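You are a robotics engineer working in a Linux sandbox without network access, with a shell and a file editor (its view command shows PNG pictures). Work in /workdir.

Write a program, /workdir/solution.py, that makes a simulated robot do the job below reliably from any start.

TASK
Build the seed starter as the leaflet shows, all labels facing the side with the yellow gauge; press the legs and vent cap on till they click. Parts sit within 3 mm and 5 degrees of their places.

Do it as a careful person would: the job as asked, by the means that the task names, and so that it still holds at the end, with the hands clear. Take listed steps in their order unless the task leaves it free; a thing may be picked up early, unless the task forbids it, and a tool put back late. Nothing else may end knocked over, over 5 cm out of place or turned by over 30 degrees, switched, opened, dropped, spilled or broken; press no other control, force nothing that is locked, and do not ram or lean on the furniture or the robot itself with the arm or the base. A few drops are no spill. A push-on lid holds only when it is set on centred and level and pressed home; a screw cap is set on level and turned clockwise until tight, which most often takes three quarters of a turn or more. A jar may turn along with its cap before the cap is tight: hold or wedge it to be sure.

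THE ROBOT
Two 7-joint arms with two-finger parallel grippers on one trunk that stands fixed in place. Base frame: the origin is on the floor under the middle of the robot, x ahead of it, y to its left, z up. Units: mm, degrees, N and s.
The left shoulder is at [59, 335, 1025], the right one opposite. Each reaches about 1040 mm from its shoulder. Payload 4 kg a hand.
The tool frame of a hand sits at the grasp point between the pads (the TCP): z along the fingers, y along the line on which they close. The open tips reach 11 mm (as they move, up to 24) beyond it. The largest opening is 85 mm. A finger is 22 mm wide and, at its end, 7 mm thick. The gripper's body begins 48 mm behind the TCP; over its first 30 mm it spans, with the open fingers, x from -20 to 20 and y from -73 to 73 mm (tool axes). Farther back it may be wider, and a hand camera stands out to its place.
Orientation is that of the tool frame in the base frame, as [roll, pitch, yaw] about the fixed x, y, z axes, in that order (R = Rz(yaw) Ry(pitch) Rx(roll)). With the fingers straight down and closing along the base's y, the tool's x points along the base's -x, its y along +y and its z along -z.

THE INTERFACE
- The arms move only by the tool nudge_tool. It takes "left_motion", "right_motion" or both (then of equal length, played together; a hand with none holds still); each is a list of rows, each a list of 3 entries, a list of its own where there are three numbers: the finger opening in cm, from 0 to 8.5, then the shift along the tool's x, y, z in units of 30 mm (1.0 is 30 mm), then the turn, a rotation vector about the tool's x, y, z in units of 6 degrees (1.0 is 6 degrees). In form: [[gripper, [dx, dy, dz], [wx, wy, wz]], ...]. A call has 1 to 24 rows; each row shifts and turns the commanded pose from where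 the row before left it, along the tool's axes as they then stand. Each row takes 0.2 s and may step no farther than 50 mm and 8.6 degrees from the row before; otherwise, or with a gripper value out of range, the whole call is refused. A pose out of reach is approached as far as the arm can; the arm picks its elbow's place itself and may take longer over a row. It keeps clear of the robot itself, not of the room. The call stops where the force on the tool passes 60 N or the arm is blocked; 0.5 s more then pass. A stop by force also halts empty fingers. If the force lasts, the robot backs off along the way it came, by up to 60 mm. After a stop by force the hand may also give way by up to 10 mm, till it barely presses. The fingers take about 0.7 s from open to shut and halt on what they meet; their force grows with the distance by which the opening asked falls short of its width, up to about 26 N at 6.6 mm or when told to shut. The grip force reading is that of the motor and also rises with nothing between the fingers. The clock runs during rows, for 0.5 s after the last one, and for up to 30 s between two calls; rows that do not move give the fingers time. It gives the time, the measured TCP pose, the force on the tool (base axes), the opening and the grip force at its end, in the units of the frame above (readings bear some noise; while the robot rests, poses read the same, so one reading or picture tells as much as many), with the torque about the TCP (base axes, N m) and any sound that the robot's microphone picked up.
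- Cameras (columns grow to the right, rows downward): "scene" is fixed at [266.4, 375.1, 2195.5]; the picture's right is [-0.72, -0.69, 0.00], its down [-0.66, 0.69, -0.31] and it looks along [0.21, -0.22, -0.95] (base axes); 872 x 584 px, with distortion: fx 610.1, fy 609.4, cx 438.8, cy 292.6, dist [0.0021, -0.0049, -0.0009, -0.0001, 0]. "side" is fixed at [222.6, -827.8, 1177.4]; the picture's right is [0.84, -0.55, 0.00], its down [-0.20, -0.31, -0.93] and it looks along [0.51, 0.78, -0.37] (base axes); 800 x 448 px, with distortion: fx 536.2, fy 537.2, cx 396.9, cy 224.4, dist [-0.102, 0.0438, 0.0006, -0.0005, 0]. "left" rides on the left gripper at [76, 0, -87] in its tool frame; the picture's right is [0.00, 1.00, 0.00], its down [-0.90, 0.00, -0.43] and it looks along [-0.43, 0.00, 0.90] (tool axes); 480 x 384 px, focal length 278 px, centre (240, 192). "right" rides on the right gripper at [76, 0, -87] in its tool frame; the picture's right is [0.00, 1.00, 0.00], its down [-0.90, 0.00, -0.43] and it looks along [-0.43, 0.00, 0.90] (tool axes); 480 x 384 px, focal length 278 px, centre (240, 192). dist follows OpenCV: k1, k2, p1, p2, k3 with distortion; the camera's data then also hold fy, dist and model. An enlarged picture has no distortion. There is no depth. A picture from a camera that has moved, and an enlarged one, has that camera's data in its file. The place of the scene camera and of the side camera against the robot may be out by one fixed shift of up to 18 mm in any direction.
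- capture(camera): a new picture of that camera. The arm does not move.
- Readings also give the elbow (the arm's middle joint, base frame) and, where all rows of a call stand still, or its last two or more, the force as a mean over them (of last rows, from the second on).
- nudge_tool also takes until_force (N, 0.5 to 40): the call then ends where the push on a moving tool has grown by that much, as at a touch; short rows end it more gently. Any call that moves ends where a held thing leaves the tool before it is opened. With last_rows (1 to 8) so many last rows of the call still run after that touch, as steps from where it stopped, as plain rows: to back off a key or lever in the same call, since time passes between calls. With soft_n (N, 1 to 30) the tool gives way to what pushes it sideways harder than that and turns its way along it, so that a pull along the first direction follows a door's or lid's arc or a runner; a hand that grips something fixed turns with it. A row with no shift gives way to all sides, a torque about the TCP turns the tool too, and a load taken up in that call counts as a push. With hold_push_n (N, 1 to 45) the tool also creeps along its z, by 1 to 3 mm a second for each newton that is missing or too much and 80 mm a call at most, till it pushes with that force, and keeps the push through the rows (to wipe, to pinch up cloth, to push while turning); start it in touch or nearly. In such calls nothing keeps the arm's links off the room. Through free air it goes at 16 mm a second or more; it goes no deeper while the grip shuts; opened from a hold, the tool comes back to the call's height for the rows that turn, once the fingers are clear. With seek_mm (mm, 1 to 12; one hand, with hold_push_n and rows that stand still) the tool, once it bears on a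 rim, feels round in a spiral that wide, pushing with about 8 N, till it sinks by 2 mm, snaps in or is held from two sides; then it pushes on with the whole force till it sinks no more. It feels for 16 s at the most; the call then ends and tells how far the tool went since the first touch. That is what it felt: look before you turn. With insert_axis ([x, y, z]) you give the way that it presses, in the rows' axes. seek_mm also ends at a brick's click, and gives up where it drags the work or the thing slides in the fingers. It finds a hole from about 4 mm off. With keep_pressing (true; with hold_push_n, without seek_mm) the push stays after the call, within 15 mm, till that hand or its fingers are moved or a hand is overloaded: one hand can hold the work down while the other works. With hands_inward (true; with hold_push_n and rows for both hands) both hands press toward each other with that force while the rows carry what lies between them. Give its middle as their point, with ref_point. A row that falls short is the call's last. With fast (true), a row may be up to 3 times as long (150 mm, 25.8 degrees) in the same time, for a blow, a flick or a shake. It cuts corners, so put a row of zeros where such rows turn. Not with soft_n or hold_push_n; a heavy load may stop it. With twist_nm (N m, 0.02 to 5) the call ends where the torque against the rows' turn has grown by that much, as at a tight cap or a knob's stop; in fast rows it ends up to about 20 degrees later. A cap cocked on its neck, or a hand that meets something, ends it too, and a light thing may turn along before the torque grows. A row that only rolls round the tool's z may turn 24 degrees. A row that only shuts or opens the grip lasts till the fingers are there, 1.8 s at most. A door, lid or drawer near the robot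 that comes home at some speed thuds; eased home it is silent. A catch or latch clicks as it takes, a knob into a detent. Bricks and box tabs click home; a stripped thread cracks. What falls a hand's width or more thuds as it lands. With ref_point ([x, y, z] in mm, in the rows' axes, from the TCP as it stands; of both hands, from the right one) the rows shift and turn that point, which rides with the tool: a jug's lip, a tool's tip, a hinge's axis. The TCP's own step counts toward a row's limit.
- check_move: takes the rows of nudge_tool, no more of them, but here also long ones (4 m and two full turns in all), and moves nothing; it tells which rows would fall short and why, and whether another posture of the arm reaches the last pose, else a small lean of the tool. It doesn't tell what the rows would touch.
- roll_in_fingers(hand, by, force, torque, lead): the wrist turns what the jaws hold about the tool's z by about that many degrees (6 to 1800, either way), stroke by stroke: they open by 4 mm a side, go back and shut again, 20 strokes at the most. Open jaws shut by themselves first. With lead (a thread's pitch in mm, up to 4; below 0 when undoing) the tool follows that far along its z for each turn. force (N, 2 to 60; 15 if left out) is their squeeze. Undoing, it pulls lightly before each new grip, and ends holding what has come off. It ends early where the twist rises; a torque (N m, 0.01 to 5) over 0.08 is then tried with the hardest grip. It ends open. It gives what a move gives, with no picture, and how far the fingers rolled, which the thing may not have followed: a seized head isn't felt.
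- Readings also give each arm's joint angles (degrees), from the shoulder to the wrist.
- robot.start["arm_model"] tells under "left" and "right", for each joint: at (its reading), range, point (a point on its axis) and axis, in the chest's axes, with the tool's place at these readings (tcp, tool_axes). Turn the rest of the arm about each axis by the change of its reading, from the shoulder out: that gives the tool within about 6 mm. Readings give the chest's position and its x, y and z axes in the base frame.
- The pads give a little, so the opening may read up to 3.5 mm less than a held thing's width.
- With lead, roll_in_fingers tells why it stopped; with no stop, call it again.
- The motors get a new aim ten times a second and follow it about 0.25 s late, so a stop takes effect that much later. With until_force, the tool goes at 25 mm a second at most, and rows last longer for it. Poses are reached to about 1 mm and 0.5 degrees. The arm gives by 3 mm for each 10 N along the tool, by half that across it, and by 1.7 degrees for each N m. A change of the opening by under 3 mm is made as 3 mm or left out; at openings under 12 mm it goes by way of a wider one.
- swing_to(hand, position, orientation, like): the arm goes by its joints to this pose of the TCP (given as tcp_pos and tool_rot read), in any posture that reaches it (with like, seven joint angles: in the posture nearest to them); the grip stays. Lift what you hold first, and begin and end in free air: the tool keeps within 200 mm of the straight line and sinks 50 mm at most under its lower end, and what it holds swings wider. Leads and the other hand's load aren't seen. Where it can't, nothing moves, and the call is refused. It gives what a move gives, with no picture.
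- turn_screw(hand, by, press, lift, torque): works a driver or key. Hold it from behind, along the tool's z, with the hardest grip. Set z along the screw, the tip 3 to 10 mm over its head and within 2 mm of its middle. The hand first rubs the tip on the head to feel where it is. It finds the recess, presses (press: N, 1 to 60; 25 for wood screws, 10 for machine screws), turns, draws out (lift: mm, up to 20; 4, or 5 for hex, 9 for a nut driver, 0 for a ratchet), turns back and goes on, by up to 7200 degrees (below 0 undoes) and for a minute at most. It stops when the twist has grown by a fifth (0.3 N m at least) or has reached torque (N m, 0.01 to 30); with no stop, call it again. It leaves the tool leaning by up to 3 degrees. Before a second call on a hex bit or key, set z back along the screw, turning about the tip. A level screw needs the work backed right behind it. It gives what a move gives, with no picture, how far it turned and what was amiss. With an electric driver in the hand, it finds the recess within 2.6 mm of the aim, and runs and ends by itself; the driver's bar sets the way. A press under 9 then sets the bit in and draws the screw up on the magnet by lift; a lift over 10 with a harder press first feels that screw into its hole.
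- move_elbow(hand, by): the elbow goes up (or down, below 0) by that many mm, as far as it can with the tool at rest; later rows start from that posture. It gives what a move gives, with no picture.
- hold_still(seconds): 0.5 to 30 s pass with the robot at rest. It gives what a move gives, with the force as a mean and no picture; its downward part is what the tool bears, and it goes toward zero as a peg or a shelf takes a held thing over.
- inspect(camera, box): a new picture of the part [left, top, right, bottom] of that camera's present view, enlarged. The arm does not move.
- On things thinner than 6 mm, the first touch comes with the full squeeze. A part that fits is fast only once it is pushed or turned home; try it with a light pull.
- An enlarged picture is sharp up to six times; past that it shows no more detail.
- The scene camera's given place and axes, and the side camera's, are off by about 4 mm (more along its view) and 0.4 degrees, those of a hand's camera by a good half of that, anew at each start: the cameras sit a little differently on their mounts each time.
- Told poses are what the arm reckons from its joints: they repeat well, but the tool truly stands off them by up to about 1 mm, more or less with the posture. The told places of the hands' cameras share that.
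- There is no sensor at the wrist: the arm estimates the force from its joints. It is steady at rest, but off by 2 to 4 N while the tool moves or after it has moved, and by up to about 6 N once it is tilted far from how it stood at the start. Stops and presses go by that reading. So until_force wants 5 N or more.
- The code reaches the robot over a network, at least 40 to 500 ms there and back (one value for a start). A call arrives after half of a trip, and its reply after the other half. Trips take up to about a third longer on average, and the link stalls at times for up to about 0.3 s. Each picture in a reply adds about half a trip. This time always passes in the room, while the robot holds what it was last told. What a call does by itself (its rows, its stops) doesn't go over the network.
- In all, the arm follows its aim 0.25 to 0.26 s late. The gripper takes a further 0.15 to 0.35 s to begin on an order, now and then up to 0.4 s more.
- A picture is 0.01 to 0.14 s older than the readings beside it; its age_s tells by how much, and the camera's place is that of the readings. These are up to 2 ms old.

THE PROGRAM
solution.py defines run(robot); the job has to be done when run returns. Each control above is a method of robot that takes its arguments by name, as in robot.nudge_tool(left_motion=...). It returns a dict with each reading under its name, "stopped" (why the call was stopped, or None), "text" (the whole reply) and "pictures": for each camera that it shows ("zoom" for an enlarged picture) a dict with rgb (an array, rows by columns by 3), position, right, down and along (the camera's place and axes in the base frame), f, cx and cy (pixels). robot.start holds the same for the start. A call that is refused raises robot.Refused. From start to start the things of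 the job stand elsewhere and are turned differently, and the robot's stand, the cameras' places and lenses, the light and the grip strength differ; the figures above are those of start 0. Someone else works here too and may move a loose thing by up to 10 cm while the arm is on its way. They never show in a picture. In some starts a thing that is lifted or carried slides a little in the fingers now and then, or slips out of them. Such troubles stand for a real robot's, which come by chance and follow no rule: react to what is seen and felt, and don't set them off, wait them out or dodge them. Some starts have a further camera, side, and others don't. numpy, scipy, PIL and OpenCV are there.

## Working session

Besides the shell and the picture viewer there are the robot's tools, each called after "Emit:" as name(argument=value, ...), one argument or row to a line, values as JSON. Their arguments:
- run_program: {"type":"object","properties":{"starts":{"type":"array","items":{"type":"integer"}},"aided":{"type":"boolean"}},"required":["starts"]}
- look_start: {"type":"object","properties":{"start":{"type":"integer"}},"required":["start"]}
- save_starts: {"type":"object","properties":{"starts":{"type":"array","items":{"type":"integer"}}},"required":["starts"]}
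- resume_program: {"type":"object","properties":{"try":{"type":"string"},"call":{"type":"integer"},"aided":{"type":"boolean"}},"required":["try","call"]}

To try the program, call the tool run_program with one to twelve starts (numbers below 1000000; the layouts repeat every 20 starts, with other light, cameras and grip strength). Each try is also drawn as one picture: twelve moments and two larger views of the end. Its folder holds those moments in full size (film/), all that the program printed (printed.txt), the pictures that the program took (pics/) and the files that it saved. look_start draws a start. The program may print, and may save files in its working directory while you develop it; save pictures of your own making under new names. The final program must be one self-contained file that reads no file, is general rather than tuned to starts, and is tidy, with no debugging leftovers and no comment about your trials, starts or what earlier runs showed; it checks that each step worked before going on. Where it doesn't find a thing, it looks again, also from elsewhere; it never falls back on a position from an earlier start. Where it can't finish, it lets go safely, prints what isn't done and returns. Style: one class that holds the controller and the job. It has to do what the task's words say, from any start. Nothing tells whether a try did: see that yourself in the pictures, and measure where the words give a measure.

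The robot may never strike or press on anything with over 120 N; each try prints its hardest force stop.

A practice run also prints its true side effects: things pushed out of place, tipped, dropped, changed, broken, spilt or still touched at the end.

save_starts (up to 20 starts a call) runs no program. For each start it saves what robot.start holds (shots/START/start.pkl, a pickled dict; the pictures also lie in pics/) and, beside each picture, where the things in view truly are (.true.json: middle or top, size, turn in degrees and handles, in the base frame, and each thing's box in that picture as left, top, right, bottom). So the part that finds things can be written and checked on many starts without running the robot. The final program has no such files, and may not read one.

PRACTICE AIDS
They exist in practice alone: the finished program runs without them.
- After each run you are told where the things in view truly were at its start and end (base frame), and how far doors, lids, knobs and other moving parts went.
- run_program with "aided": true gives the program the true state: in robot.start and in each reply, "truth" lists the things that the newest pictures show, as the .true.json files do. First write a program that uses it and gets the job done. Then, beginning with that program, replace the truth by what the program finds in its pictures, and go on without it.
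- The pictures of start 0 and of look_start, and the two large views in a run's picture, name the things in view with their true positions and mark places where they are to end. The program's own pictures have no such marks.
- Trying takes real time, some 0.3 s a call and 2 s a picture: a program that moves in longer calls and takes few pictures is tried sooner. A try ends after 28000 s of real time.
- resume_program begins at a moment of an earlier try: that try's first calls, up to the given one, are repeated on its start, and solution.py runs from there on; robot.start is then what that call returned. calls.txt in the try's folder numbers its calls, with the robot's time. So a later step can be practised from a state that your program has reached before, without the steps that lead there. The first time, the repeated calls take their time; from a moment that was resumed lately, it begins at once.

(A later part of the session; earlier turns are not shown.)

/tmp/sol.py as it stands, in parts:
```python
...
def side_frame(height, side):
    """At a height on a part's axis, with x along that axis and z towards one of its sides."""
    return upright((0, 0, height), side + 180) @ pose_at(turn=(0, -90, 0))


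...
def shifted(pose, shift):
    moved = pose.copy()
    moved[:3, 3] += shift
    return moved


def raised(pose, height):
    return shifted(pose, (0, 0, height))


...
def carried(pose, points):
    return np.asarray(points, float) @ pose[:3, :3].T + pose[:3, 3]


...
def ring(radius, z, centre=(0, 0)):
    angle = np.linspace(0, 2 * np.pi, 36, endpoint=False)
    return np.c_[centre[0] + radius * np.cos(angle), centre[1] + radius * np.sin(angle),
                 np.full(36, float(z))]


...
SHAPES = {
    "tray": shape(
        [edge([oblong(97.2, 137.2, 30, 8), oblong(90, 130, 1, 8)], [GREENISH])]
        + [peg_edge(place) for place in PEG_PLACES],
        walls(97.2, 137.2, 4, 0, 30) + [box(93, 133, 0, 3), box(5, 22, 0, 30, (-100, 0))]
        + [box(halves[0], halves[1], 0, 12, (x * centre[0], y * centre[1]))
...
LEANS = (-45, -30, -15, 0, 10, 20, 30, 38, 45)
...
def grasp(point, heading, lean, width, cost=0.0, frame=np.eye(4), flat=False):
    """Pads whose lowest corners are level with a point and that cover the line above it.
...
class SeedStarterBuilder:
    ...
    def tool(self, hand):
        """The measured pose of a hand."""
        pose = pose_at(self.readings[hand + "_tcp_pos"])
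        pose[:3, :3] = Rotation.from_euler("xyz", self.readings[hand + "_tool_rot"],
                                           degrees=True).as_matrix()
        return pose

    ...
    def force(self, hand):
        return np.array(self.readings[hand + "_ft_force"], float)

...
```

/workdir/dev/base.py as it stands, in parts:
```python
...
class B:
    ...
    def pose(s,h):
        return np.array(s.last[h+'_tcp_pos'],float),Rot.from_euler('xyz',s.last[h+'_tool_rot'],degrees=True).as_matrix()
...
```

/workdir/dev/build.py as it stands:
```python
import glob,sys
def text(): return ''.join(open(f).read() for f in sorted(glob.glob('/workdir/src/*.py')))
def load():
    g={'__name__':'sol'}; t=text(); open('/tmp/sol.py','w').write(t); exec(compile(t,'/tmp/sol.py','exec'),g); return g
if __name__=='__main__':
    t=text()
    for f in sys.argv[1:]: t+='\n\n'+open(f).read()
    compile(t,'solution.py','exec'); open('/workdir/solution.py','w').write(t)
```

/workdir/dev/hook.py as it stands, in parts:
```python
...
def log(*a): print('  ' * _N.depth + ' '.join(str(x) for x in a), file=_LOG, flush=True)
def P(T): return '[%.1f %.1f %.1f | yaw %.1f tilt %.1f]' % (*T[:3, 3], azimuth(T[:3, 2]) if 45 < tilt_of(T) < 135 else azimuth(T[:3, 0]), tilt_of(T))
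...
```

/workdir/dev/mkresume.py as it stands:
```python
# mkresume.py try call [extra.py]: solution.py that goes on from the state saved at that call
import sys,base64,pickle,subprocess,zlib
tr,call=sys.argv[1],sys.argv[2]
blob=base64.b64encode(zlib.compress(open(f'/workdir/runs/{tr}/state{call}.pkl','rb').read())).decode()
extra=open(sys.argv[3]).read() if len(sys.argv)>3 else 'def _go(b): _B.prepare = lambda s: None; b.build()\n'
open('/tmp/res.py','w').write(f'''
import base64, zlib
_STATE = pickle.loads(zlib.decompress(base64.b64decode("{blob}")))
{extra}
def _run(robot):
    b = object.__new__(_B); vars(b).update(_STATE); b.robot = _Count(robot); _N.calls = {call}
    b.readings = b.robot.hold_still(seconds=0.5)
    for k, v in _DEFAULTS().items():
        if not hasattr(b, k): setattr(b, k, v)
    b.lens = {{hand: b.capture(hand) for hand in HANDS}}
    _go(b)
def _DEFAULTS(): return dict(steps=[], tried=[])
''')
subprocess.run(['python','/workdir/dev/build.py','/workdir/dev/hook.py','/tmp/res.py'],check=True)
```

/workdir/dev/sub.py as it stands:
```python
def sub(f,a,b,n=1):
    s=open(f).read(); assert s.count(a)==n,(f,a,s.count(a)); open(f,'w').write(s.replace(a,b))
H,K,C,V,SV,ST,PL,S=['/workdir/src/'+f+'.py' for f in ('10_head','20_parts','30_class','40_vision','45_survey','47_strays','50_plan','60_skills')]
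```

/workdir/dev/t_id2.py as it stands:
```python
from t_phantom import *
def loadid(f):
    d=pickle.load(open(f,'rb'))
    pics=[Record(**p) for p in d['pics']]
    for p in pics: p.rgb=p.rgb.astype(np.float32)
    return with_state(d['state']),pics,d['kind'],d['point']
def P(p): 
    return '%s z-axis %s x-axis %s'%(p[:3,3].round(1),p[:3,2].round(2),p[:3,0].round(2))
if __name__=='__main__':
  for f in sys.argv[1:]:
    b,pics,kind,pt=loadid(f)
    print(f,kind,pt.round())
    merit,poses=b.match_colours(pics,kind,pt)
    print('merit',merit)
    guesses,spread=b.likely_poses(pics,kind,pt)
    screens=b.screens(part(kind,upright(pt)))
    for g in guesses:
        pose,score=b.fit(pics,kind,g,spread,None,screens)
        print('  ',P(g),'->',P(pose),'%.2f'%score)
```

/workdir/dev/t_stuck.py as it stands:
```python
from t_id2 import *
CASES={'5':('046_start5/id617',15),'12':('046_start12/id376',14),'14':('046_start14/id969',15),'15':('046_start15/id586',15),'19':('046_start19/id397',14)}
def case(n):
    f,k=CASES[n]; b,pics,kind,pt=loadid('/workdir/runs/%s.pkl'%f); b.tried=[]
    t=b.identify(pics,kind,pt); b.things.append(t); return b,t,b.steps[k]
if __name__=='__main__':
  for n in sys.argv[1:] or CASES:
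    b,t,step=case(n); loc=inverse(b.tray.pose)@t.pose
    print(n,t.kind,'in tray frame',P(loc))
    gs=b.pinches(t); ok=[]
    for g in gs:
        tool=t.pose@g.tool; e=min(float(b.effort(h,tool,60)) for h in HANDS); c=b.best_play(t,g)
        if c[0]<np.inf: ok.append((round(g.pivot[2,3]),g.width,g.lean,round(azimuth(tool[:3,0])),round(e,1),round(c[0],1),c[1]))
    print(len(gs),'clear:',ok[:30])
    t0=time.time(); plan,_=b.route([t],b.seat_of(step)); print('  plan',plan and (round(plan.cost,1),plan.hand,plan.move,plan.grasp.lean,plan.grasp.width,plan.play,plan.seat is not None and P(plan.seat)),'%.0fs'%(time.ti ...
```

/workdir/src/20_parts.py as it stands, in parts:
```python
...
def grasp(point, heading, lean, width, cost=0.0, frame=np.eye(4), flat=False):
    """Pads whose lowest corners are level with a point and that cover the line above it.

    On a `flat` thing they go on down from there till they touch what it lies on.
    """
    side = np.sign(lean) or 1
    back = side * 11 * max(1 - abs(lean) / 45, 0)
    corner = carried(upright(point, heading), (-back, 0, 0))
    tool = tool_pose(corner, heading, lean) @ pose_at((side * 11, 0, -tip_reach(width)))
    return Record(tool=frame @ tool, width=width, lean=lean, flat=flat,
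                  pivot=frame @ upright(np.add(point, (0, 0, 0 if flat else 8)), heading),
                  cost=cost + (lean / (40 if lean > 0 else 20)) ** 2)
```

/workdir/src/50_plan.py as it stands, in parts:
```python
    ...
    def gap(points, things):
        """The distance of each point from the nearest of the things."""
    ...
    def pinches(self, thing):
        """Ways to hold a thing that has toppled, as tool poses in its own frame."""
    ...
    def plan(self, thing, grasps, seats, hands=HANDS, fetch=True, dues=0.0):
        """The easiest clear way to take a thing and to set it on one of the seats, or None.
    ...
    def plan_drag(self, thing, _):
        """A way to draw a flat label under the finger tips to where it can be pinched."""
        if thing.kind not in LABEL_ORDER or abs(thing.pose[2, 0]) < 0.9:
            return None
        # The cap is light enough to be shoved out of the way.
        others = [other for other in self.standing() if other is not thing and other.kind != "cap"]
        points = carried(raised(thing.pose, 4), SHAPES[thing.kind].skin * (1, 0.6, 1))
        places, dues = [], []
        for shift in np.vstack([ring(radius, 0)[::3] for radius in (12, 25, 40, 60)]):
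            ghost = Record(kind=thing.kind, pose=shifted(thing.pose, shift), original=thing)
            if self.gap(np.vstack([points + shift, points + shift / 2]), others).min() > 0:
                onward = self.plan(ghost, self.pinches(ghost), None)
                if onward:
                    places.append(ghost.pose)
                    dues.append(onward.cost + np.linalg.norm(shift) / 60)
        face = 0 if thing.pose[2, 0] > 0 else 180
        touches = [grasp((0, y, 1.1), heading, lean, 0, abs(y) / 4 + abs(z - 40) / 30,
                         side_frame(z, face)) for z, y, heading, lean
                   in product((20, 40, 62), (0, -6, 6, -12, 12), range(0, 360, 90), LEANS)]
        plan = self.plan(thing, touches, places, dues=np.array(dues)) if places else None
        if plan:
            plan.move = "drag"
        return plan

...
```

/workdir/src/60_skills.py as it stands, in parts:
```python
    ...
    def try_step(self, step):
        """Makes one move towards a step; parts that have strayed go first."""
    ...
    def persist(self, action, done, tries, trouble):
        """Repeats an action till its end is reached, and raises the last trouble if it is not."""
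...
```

```bash
cd /workdir && sed -n 1,8p runs/047_start19/log.txt | cut -c1-220; sed -n 19,25p runs/047_start19/log.txt | cut -c1-220; sed -n 53,75p runs/047_start19/log.txt | cut -c1-220; echo; grep -n -A5 "drag" runs/048_start12/log.txt | cut -c1-220 | head -40; grep -n "FAIL\|IDENT" runs/048_start12/log.txt | cut -c1-200; sed -n 1,12p runs/047_start19/calls.txt | cut -c1-250
```

```text
> install red label[679.6 129.6 771.9 | yaw 0.0 tilt 0.0] @525 t=1186
  > drag red label[609.9 101.6 740.9 | yaw 105.6 tilt 89.7] plan(right cost 3.1 lean 20 w 0 play 16 drop 0 drag) @525 t=1186
    > feel_down right [591.7 137.9 763.9 | yaw 15.5 tilt 164.9] @531 t=1227
    < feel_down 2.29
      miss before [0.03 0.24] after [0.03 0.14] rot [-0.03  0.01  0.02] F [-0.4 -1.1  1.1] w 0.0
  > review red label[549.9 101.6 740.9 | yaw 105.6 tilt 89.7] plan(right cost 1.0 lean -15 w 18 play 16 drop 0.0 seat) [681.9 128.6 771.9 | yaw -0.1 tilt 0.0] @535 t=1239
    f001 red label 0.00 [549.9 101.6 740.9 | yaw 105.6 tilt 89.7] d [0. 0. 0.] [ 0.  0. -0.]
    FAIL finding the red label at its place
  > drag red label[610.3 100.7 741.5 | yaw 105.6 tilt 90.1] plan(left cost 3.5 lean 10 w 0 play 16 drop 0 drag) @547 t=1267
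    > feel_down left [585.9 158.4 762.6 | yaw 15.6 tilt 170.0] @553 t=1303
    < feel_down 3.90
      miss before [0.01 0.23] after [ 1.51 -0.57] rot [ 0.11  0.03 -0.28] F [ 1.3 -1.4  2.1] w 0.0
  > review red label[558.3 70.7 741.5 | yaw 105.6 tilt 90.1] plan(right cost 0.8 lean 10 w 18 play 16 drop 0.0 seat) [681.9 128.6 771.9 | yaw -0.1 tilt 0.0] @556 t=1314
    f002 red label 0.00 [558.3 70.7 741.5 | yaw 105.6 tilt 90.1] d [-0. -0. -0.] [-0. -0.  0.]
    FAIL finding the red label at its place
  > drag red label[610.2 100.3 741.3 | yaw 105.5 tilt 90.2] plan(left cost 8.1 lean 20 w 0 play 16 drop 0 drag) @594 t=1429
    > feel_down left [580.9 161.1 763.1 | yaw -74.5 tilt 159.8] @600 t=1468
    < feel_down 4.44
      miss before [-0.24 -0.16] after [ 0.76 -0.66] rot [-0.04  0.28 -0.06] F [ 0.4 -0.2  1.1] w 0.0
  > review red label[558.2 70.3 741.3 | yaw 105.5 tilt 90.2] plan(right cost 0.8 lean 10 w 18 play 16 drop 0.0 seat) [681.9 128.6 771.9 | yaw -0.1 tilt 0.0] @604 t=1480
    f004 red label 0.00 [558.2 70.3 741.3 | yaw 105.5 tilt 90.2] d [-0. -0. -0.] [-0. -0. -0.]
    FAIL finding the red label at its place
  > recover @609 t=1494
  < recover False
  > look_round [547.56 108.9  759.89] 200 1 @610 t=1496
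  < look_round (rec)
  > examine red label [595.26 114.39 740.01] @613 t=1503
    > look_round [595.26 114.39 740.01] 80.30 3 @613 t=1503
    < look_round (rec,rec,rec)
    > identify (rec,rec,rec) red label [595.26 114.39 740.01] @619 t=1515
    < identify red label[601.1 94.6 741.5 | yaw 105.7 tilt 90.2]
    IDENT red label @619 ('[601.1 94.6 741.5 | yaw 105.7 tilt 90.2]', 0.99)
  > pick red label[601.1 94.6 741.5 | yaw 105.7 tilt 90.2] plan(left cost 11.8 lean -8 w 80 play 16 drop 0 aside) @619 t=1515
    > feel_down left [581.5 130.7 758.6 | yaw 15.7 tilt 172.0] 2 [-0.  0.  1.] @626 t=1539
    < feel_down -0.33
      miss before [0.64 0.41] after [-0.16  0.21] rot [-0.1   0.08 -0.09] F [ 0.8  0.7 -0.1] w 85.0
    > feel_down left [581.5 130.7 749.6 | yaw 15.7 tilt 172.0] 0.60 [-0.  0.  1.] @627 t=1541
    < feel_down 2.37

2:  > drag red label[705.6 218.6 791.5 | yaw 5.2 tilt 86.6] plan(left cost 1.9 lean 10 w 0 play 16 drop 0 drag) @438 t=856
3-    > feel_down left [743.6 224.2 815.1 | yaw -85.4 tilt 169.2] @441 t=870
4-    < feel_down 3.67
5-      miss before [-0.69 -0.58] after [0.01 0.62] rot [ 0.03 -0.02 -0.06] F [1.3 2.4 2.2] w 0.0
6-    HEARD thud @444
7-  > review red label[705.6 278.6 791.5 | yaw 5.2 tilt 86.6] plan(left cost 2.9 lean 10 w 18 play 16 drop 0.0 seat) [680.5 179.6 772.7 | yaw -0.3 tilt 0.0] @445 t=881
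9:    FAIL finding the red label at its place
19:    IDENT red label @457 ('[701.4 213.3 793.2 | yaw -2.6 tilt 89.7]', 0.97)
1 1.1 s nudge_tool
2 8.3 s swing_to
3 9.6 s nudge_tool
4 17.6 s swing_to
5 17.9 s capture
6 24.7 s nudge_tool
7 27.6 s nudge_tool
8 29.3 s nudge_tool
9 29.6 s capture
10 33.4 s nudge_tool
11 33.7 s capture
12 36.9 s nudge_tool
```

```bash
cd /workdir && python - <<'EOF'
import sys; sys.path.insert(0,'dev')
from sub import *
sub(K,'''    On a `flat` thing they go on down from there till they touch what it lies on.
    """
    side = np.sign(lean) or 1
    back = side * 11 * max(1 - abs(lean) / 45, 0)
''','''    On a `flat` thing they go on down from there till they touch what it lies on.  With no width
    the shut finger tips bear on the point itself.
    """
    side = np.sign(lean) or 1
    back = side * (3 if lean and not width else 11 * max(1 - abs(lean) / 45, 0))
''')
sub(PL,'''        points = carried(raised(thing.pose, 4), SHAPES[thing.kind].skin * (1, 0.6, 1))
        places, dues = [], []
        for shift in np.vstack([ring(radius, 0)[::3] for radius in (12, 25, 40, 60)]):
            ghost = Record(kind=thing.kind, pose=shifted(thing.pose, shift), original=thing)
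            if self.gap(np.vstack([points + shift, points + shift / 2]), others).min() > 0:
                onward = self.plan(ghost, self.pinches(ghost), None)
                if onward:
                    places.append(ghost.pose)
                    dues.append(onward.cost + np.linalg.norm(shift) / 60)
        face = 0 if thing.pose[2, 0] > 0 else 180
        touches = [grasp((0, y, 1.1), heading, lean, 0, abs(y) / 4 + abs(z - 40) / 30,
                         side_frame(z, face)) for z, y, heading, lean
                   in product((20, 40, 62), (0, -6, 6, -12, 12), range(0, 360, 90), LEANS)]
''','''        points = carried(raised(thing.pose, 3), SHAPES[thing.kind].skin * (1, 0.6, 1))
        places, dues = [], []
        for shift in np.vstack([ring(radius, 0)[::3] for radius in (8, 16, 28, 42, 60)]):
            ghost = Record(kind=thing.kind, pose=shifted(thing.pose, shift), original=thing)
            swept = np.linspace(points, points + shift, 25)[5:].reshape(-1, 3)
            if self.gap(swept, others).min() > 0:
                onward = self.plan(ghost, self.pinches(ghost), None)
                if onward:
                    places.append(ghost.pose)
                    dues.append(onward.cost + np.linalg.norm(shift) / 60)
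        face = 0 if thing.pose[2, 0] > 0 else 180
        touches = [grasp((0, y, 1.1), heading, lean, 0, abs(y) / 3 + abs(z - 40) / 30,
                         side_frame(z, face)) for z, y, heading, lean
                   in product((16, 28, 40, 52, 68), (0, -3, 3, -6, 6), range(0, 360, 90), LEANS)]
''')
EOF
python dev/build.py dev/hook.py >/dev/null; cd dev; timeout 550 python t_stuck.py 14 15 19 12
```

```text
14 yellow label in tray frame [-109.6  -58.4    2. ] z-axis [-0.16  0.99 -0.  ] x-axis [-0.  0.  1.]
388 clear: []
  plan (np.float64(5.2), 'left', 'drag', 0, 0, 16, '[ 503.3 -168.2  741.9] z-axis [-0.16  0.99 -0.  ] x-axis [-0.  0.  1.]') 29s
15 yellow label in tray frame [-105.3  -98.8    0.9] z-axis [-0.12  0.99  0.  ] x-axis [-0.  0. -1.]
388 clear: []
  plan (np.float64(5.1), 'left', 'drag', 0, 0, 16, '[550.  -29.  740.5] z-axis [-0.12  0.99  0.  ] x-axis [-0.  0. -1.]') 16s
19 red label in tray frame [-105.8   32.     1. ] z-axis [-0.27  0.96  0.  ] x-axis [-0.  0. -1.]
388 clear: []
  plan (np.float64(2.1), 'right', 'drag', 30, 0, 16, '[557.8 131.5 740.9] z-axis [-0.27  0.96  0.  ] x-axis [-0.  0. -1.]') 20s
12 red label in tray frame [-9.9 99.1 50.9] z-axis [0.99 0.09 0.06] x-axis [-0.06 -0.01  1.  ]
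388 clear: [(40, 80, 25, 97, inf, np.float64(2.3), 16)]
  plan (np.float64(7.6), 'left', 'drag', 38, 0, 16, '[719.5 226.6 791.5] z-axis [0.99 0.09 0.06] x-axis [-0.06 -0.01  1.  ]') 13s
```

```bash
cd /workdir && cat > dev/x_one.py <<'EOF'
def _go(b):
    step = next(s for s in b.steps if not s.thing)
    b.persist(lambda: b.try_step(step), lambda: step.thing, 3, 'one')
_f0 = _B.follow
def _f1(self, hand, poses, **k):
    r = _f0(self, hand, poses, **k)
    if len(poses) == 16: log('   dragged to', P(self.tool(hand)), 'aim', P(poses[-1]), 'F', self.force(hand))
    return r
_B.follow = _f1
EOF
python dev/mkresume.py 046_start19 522 dev/x_one.py
```

```text
(no output)
```

Emit:
resume_program(
  try="046_start19",
  call=522,
)

```text
start 19: the program ran to its end; ended at 1324 s after 48 calls; force stops 0; side effects: none; picture: runs/049_start19/film.png
truly, at the start (base frame, mm): pot deck middle [816.0, -246.0, 760.0], turned -97.0 degrees; sown pot middle [624.0, 444.0, 770.0], turned -126.0 degrees; sown pot middle [544.0, 569.0, 770.0], turned -120.0 degrees; sown pot middle [557.0, -25.0, 770.0], turned -157.0 degrees; sown pot middle [669.0, 321.0, 770.0], turned -53.0 degrees; sown pot middle [550.0, 254.0, 770.0], turned 77.0 degrees; sown pot middle [717.0, 587.0, 770.0], turned 13.0 degrees; red pot label middle [672.0, -239.0, 786.0], turned -93.0 degrees; yellow pot label middle [677.0, -125.0, 786.0], turned -93.0 degrees; blue pot label middle [674.0, -201.0, 786.0], turned -93.0 degrees; red pot label middle [676.0, -163.0, 786.0], turned -93.0 degrees; yellow pot label middle [671.0, -277.0, 786.0], turned -93.0 degrees; blue pot label middle [669.0, -315.0, 786.0], turned -93.0 degrees; humidity dome middle [812.0, 371.0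, 794.0], turned 88.0 degrees; deck leg middle [742.0, -447.0, 748.0], turned 169.0 degrees; deck leg middle [554.0, -97.0, 748.0], turned -139.0 degrees
truly, at the end (base frame, mm): pot deck middle [718.0, 70.0, 791.0], turned -90.0 degrees; sown pot middle [682.0, 130.0, 774.0], turned 90.0 degrees; sown pot middle [682.0, 70.0, 774.0], turned 90.0 degrees; sown pot middle [754.0, 70.0, 774.0], turned 90.0 degrees; sown pot middle [753.0, 131.0, 774.0], turned -90.0 degrees; sown pot middle [754.0, 11.0, 774.0], turned 90.0 degrees; sown pot middle [682.0, 10.0, 774.0], turned -90.0 degrees; red pot label middle [752.0, 131.0, 812.0], turned -90.0 degrees; yellow pot label middle [753.0, 70.0, 812.0], turned -90.0 degrees; blue pot label middle [755.0, 12.0, 812.0], turned 90.0 degrees; red pot label middle [682.0, 130.0, 812.0], turned 90.0 degrees; yellow pot label middle [669.0, -277.0, 786.0], turned -93.0 degrees; blue pot label middle [669.0, -315.0, 786.0], turned -92.0 degrees; humidity dome middle [812.0, 371.0, 794.0], turned 88.0 degrees; deck leg middle [766.0, -33.0, 769.0], turned -30.0 degrees; deck leg middle [667.0, 171.0, 769.0], turned -178.0 degrees
```

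```bash
cd /workdir; cut -c1-200 runs/049_start19/log.txt | head -40
```

```text
> drag red label[609.9 101.6 740.9 | yaw 105.6 tilt 89.7] plan(right cost 2.3 lean 30 w 0 play 16 drop 0 drag) @525 t=1186
  > feel_down right [592.7 150.6 763.5 | yaw 15.4 tilt 154.9] @532 t=1233
  < feel_down 5.58
    miss before [ 0.12 -0.1 ] after [0.42 0.4 ] rot [ 0.07 -0.07 -0.19] F [ 0.5 -0.5 -0.1] w 0.0
     dragged to [534.6 151.4 769.2 | yaw 15.2 tilt 154.7] aim [533.1 151.0 766.6 | yaw 15.2 tilt 154.8] F [ 3.3 -1.6  1.2]
> review red label[549.9 101.6 740.9 | yaw 105.6 tilt 89.7] plan(right cost 1.0 lean -15 w 18 play 16 drop 0.0 seat) [681.9 128.6 771.9 | yaw -0.1 tilt 0.0] @536 t=1245
  f001 red label 1.00 [558.1 102.5 741.0 | yaw 108.4 tilt 89.4] d [6.4 0.4 0.3] [ 0.4 -0.4  2.8]
< review plan(right cost 1.0 lean -15 w 18 play 16 drop 0.0 seat)
> pick red label[558.1 102.5 741.0 | yaw 108.4 tilt 89.4] plan(right cost 1.0 lean -15 w 18 play 16 drop 0.0 seat) @540 t=1254
  > feel_down right [549.7 127.8 771.1 | yaw -71.6 tilt 164.4] 2 [-0. -0.  1.] @543 t=1261
  < feel_down -1.42
    miss before [-0.82  0.33] after [-0.12  0.03] rot [-0.12  0.06 -0.23] F [ 1.  -0.7 -2.1] w 34.4
  > feel_down right [549.7 127.8 762.1 | yaw -71.6 tilt 164.4] 0.60 [-0. -0.  1.] @544 t=1263
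  < feel_down 3.98
    miss before [-0.12  0.03] after [0.78 0.43] rot [ 0.26 -0.12  0.09] F [-0.4 -0.1  3.4] w 34.8
    held w 18.0 F [-0.6 -1.1  3.6]
> hand_over right plan(left cost 0.0 lean 0 w 18 play 16 drop 0 seat) @549 t=1271
  > check_load right @550 t=1274
    f002 red label 1.00 [640.0 58.2 876.2 | yaw 89.9 tilt 60.5] d [ 0.  -0.2  1.3] [-0.  -0.6  0.2]
    held w 18.0 F [-0.8 -2.1 -0.9]
> lower_load left red label[679.6 129.6 771.9 | yaw 0.0 tilt 0.0] [0.0 0.0 0.0 | yaw -0.0 tilt 0.0] 0 @560 t=1302
  > check_load left @562 t=1310
    f003 red label 1.00 [608.8 128.2 785.3 | yaw -0.3 tilt 0.1] d [-2.8 -0.   0.9] [-0.1 -0.2  0.1]
  f004 pot 0.97 [682.2 130.0 745.4 | yaw 0.1 tilt 0.0] d [0.3 1.4 1.5] [-0.   0.   0.2]
  > feel_down left [685.3 130.0 846.1 | yaw -0.0 tilt 179.8] 2.50 @565 t=1313
  < feel_down 5.49
    miss before [-0.91 -0.62] after [-0.11 -0.02] rot [-0.08 -0.05  0.12] F [ 0.2 -0.6  1.9] w 18.0
> check_seat left red label[682.2 129.9 772.4 | yaw 0.2 tilt 0.1] red label[679.6 129.6 771.9 | yaw 0.0 tilt 0.0] @568 t=1321
  f005 red label 1.00 [683.1 129.9 772.9 | yaw 0.2 tilt 0.1] d [ 0.8 -0.1  1. ] [-0.  -0.1  0.1]
  > tick_off red label[683.1 129.9 772.9 | yaw 0.2 tilt 0.1] red label[679.6 129.6 771.9 | yaw 0.0 tilt 0.0] @570 t=1323
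calls 570
```

```bash
cd /workdir && sed -i 's/step.thing, 3,/step.thing, 5,/' dev/x_one.py; python dev/mkresume.py 046_start12 435 dev/x_one.py
```

```text
(no output)
```

Emit:
resume_program(
  try="046_start12",
  call=435,
)

```text
start 12: the program ran to its end; ended at 995 s after 48 calls; force stops 0; side effects: none; picture: runs/050_start12/film.png
truly, at the start (base frame, mm): pot deck middle [862.0, -175.0, 760.0], turned -86.0 degrees; sown pot middle [556.0, 519.0, 770.0], turned 129.0 degrees; sown pot middle [555.0, 432.0, 770.0], turned -82.0 degrees; sown pot middle [562.0, 300.0, 770.0], turned -28.0 degrees; sown pot middle [642.0, 532.0, 770.0], turned -110.0 degrees; sown pot middle [644.0, 443.0, 770.0], turned -55.0 degrees; sown pot middle [658.0, 352.0, 770.0], turned -84.0 degrees; red pot label middle [642.0, -169.0, 786.0], turned -98.0 degrees; yellow pot label middle [657.0, -56.0, 786.0], turned -98.0 degrees; blue pot label middle [647.0, -132.0, 786.0], turned -98.0 degrees; red pot label middle [652.0, -94.0, 786.0], turned -98.0 degrees; yellow pot label middle [636.0, -207.0, 786.0], turned -98.0 degrees; blue pot label middle [631.0, -245.0, 786.0], turned -98.0 degrees; humidity dome middle [784.0, 476.0, 794.0], turned -91.0 degrees; deck leg middle [733.0, -388.0, 748.0], turned -19.0 degrees; deck leg middle [542.0, -61.0, 748.0], turned -40.0 degrees
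truly, at the end (base frame, mm): pot deck middle [716.0, 118.0, 791.0], turned -90.0 degrees; sown pot middle [681.0, 118.0, 774.0], turned 90.0 degrees; sown pot middle [681.0, 178.0, 774.0], turned 90.0 degrees; sown pot middle [753.0, 118.0, 774.0], turned 90.0 degrees; sown pot middle [681.0, 58.0, 774.0], turned 90.0 degrees; sown pot middle [753.0, 58.0, 774.0], turned -90.0 degrees; sown pot middle [753.0, 178.0, 774.0], turned -91.0 degrees; red pot label middle [752.0, 178.0, 812.0], turned -90.0 degrees; yellow pot label middle [753.0, 118.0, 812.0], turned -90.0 degrees; blue pot label middle [753.0, 57.0, 812.0], turned -90.0 degrees; red pot label middle [752.0, 219.0, 794.0], turned 97.0 degrees; yellow pot label middle [635.0, -207.0, 786.0], turned -98.0 degrees; blue pot label middle [630.0, -245.0, 786.0], turned -98.0 degrees; humidity dome middle [784.0, 476.0, 794.0], turned -91.0 degrees; deck leg middle [666.0, 221.0, 769.0], turned 1.0 degrees; deck leg middle [766.0, 220.0, 769.0], turned 1.0 degrees
solution.py", line 2393, in _go
    b.persist(lambda: b.try_step(step), lambda: step.thing, 5, 'one')
    ~~~~~~~~~^^^^^^^^^^^^^^^^^^^^^^^^^^^^^^^^^^^^^^^^^^^^^^^^^^^^^^^^
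  File "solution.py", line 2197, in persist
    raise RuntimeError(trouble)
RuntimeError: finding a red label that can be taken
```

```bash
cd /workdir; grep -v "miss before\|feel_down" runs/050_start12/log.txt | cut -c1-180 | head -40
```

```text
> drag red label[705.6 218.6 791.5 | yaw 5.2 tilt 86.6] plan(left cost 8.5 lean 38 w 0 play 16 drop 0 drag) @438 t=856
     dragged to [756.4 238.7 816.8 | yaw -87.4 tilt 141.5] aim [756.6 239.4 817.6 | yaw -87.4 tilt 141.5] F [1.8 0.8 1.3]
> review red label[719.5 226.6 791.5 | yaw 5.2 tilt 86.6] plan(left cost 7.9 lean 10 w 18 play 16 drop 0 aside) [680.5 179.6 772.7 | yaw -0.3 tilt 0.0] @444 t=888
  f001 red label 0.15 [719.4 223.9 790.8 | yaw 5.7 tilt 85.6] d [-0.2 -2.4 -0. ] [-0.1 -1.   0.5]
  FAIL finding the red label at its place
> recover @447 t=898
< recover False
> look_round [759.26 230.22 760.67] 200 1 @448 t=899
< look_round (rec)
> examine red label [732.84 220.81 791.27] @450 t=902
  > look_round [732.84 220.81 791.27] 80.30 3 @450 t=902
  < look_round (rec,rec,rec)
  > identify (rec,rec,rec) red label [732.84 220.81 791.27] @456 t=916
  < identify red label[708.1 218.2 791.8 | yaw 5.5 tilt 86.5]
  IDENT red label @456 ('[708.1 218.2 791.8 | yaw 5.5 tilt 86.5]', 0.99)
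> drag red label[708.1 218.2 791.8 | yaw 5.5 tilt 86.5] plan(left cost 9.3 lean 20 w 0 play 16 drop 0 drag) @456 t=916
     dragged to [749.8 227.9 818.6 | yaw -85.6 tilt 159.8] aim [750.0 226.7 815.6 | yaw -85.6 tilt 159.8] F [-2.5  1.7  5.6]
> review red label[736.1 218.2 791.8 | yaw 5.5 tilt 86.5] plan(left cost 5.8 lean 20 w 18 play 16 drop 0 aside) [680.5 179.6 772.7 | yaw -0.3 tilt 0.0] @463 t=953
  f002 red label 0.64 [733.6 217.7 793.6 | yaw 7.1 tilt 88.4] d [-2.5  0.6  0.5] [-0.   2.   1.5]
< review plan(left cost 7.0 lean 20 w 18 play 16 drop 0 aside)
> pick red label[733.6 217.7 793.6 | yaw 7.1 tilt 88.4] plan(left cost 7.0 lean 20 w 18 play 16 drop 0 aside) @466 t=962
       dragged to [802.4 226.2 816.9 | yaw 6.8 tilt 158.4] aim [802.0 226.2 816.6 | yaw 7.1 tilt 158.4] F [ 1.8  1.1 -0.1]
    not held: w 0.0
  FAIL gripping the red label
    held w 34.1 F [ 1.1  1.9 -0.5]
> recover @474 t=978
< recover False
> look_round [773.28 222.64 760.67] 200 1 @475 t=980
< look_round (rec)
> examine red label [732.48 215.86 791.16] @477 t=984
  > look_round [732.48 215.86 791.16] 80.30 3 @477 t=984
  < look_round (rec,rec,rec)
  > identify (rec,rec,rec) red label [732.48 215.86 791.16] @483 t=994
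  < identify red label[712.6 214.4 790.8 | yaw 7.5 tilt 86.3]
  IDENT red label @483 ('[712.6 214.4 790.8 | yaw 7.5 tilt 86.3]', 0.94)
FAIL finding a red label that can be taken
> recover @483 t=994
< recover False
Traceback (most recent call last):
  File "solution.py", line 2365, in run
```

```bash
cd /workdir; python dev/build.py; cp solution.py dev/solution_final4.py; wc -l solution.py; awk 'length>100' solution.py; python -m pyflakes solution.py 2>&1 | head; grep -n "open(\|pickle\|truth" solution.py
```

```text
2247 solution.py
python3.13: No module named pyflakes
```

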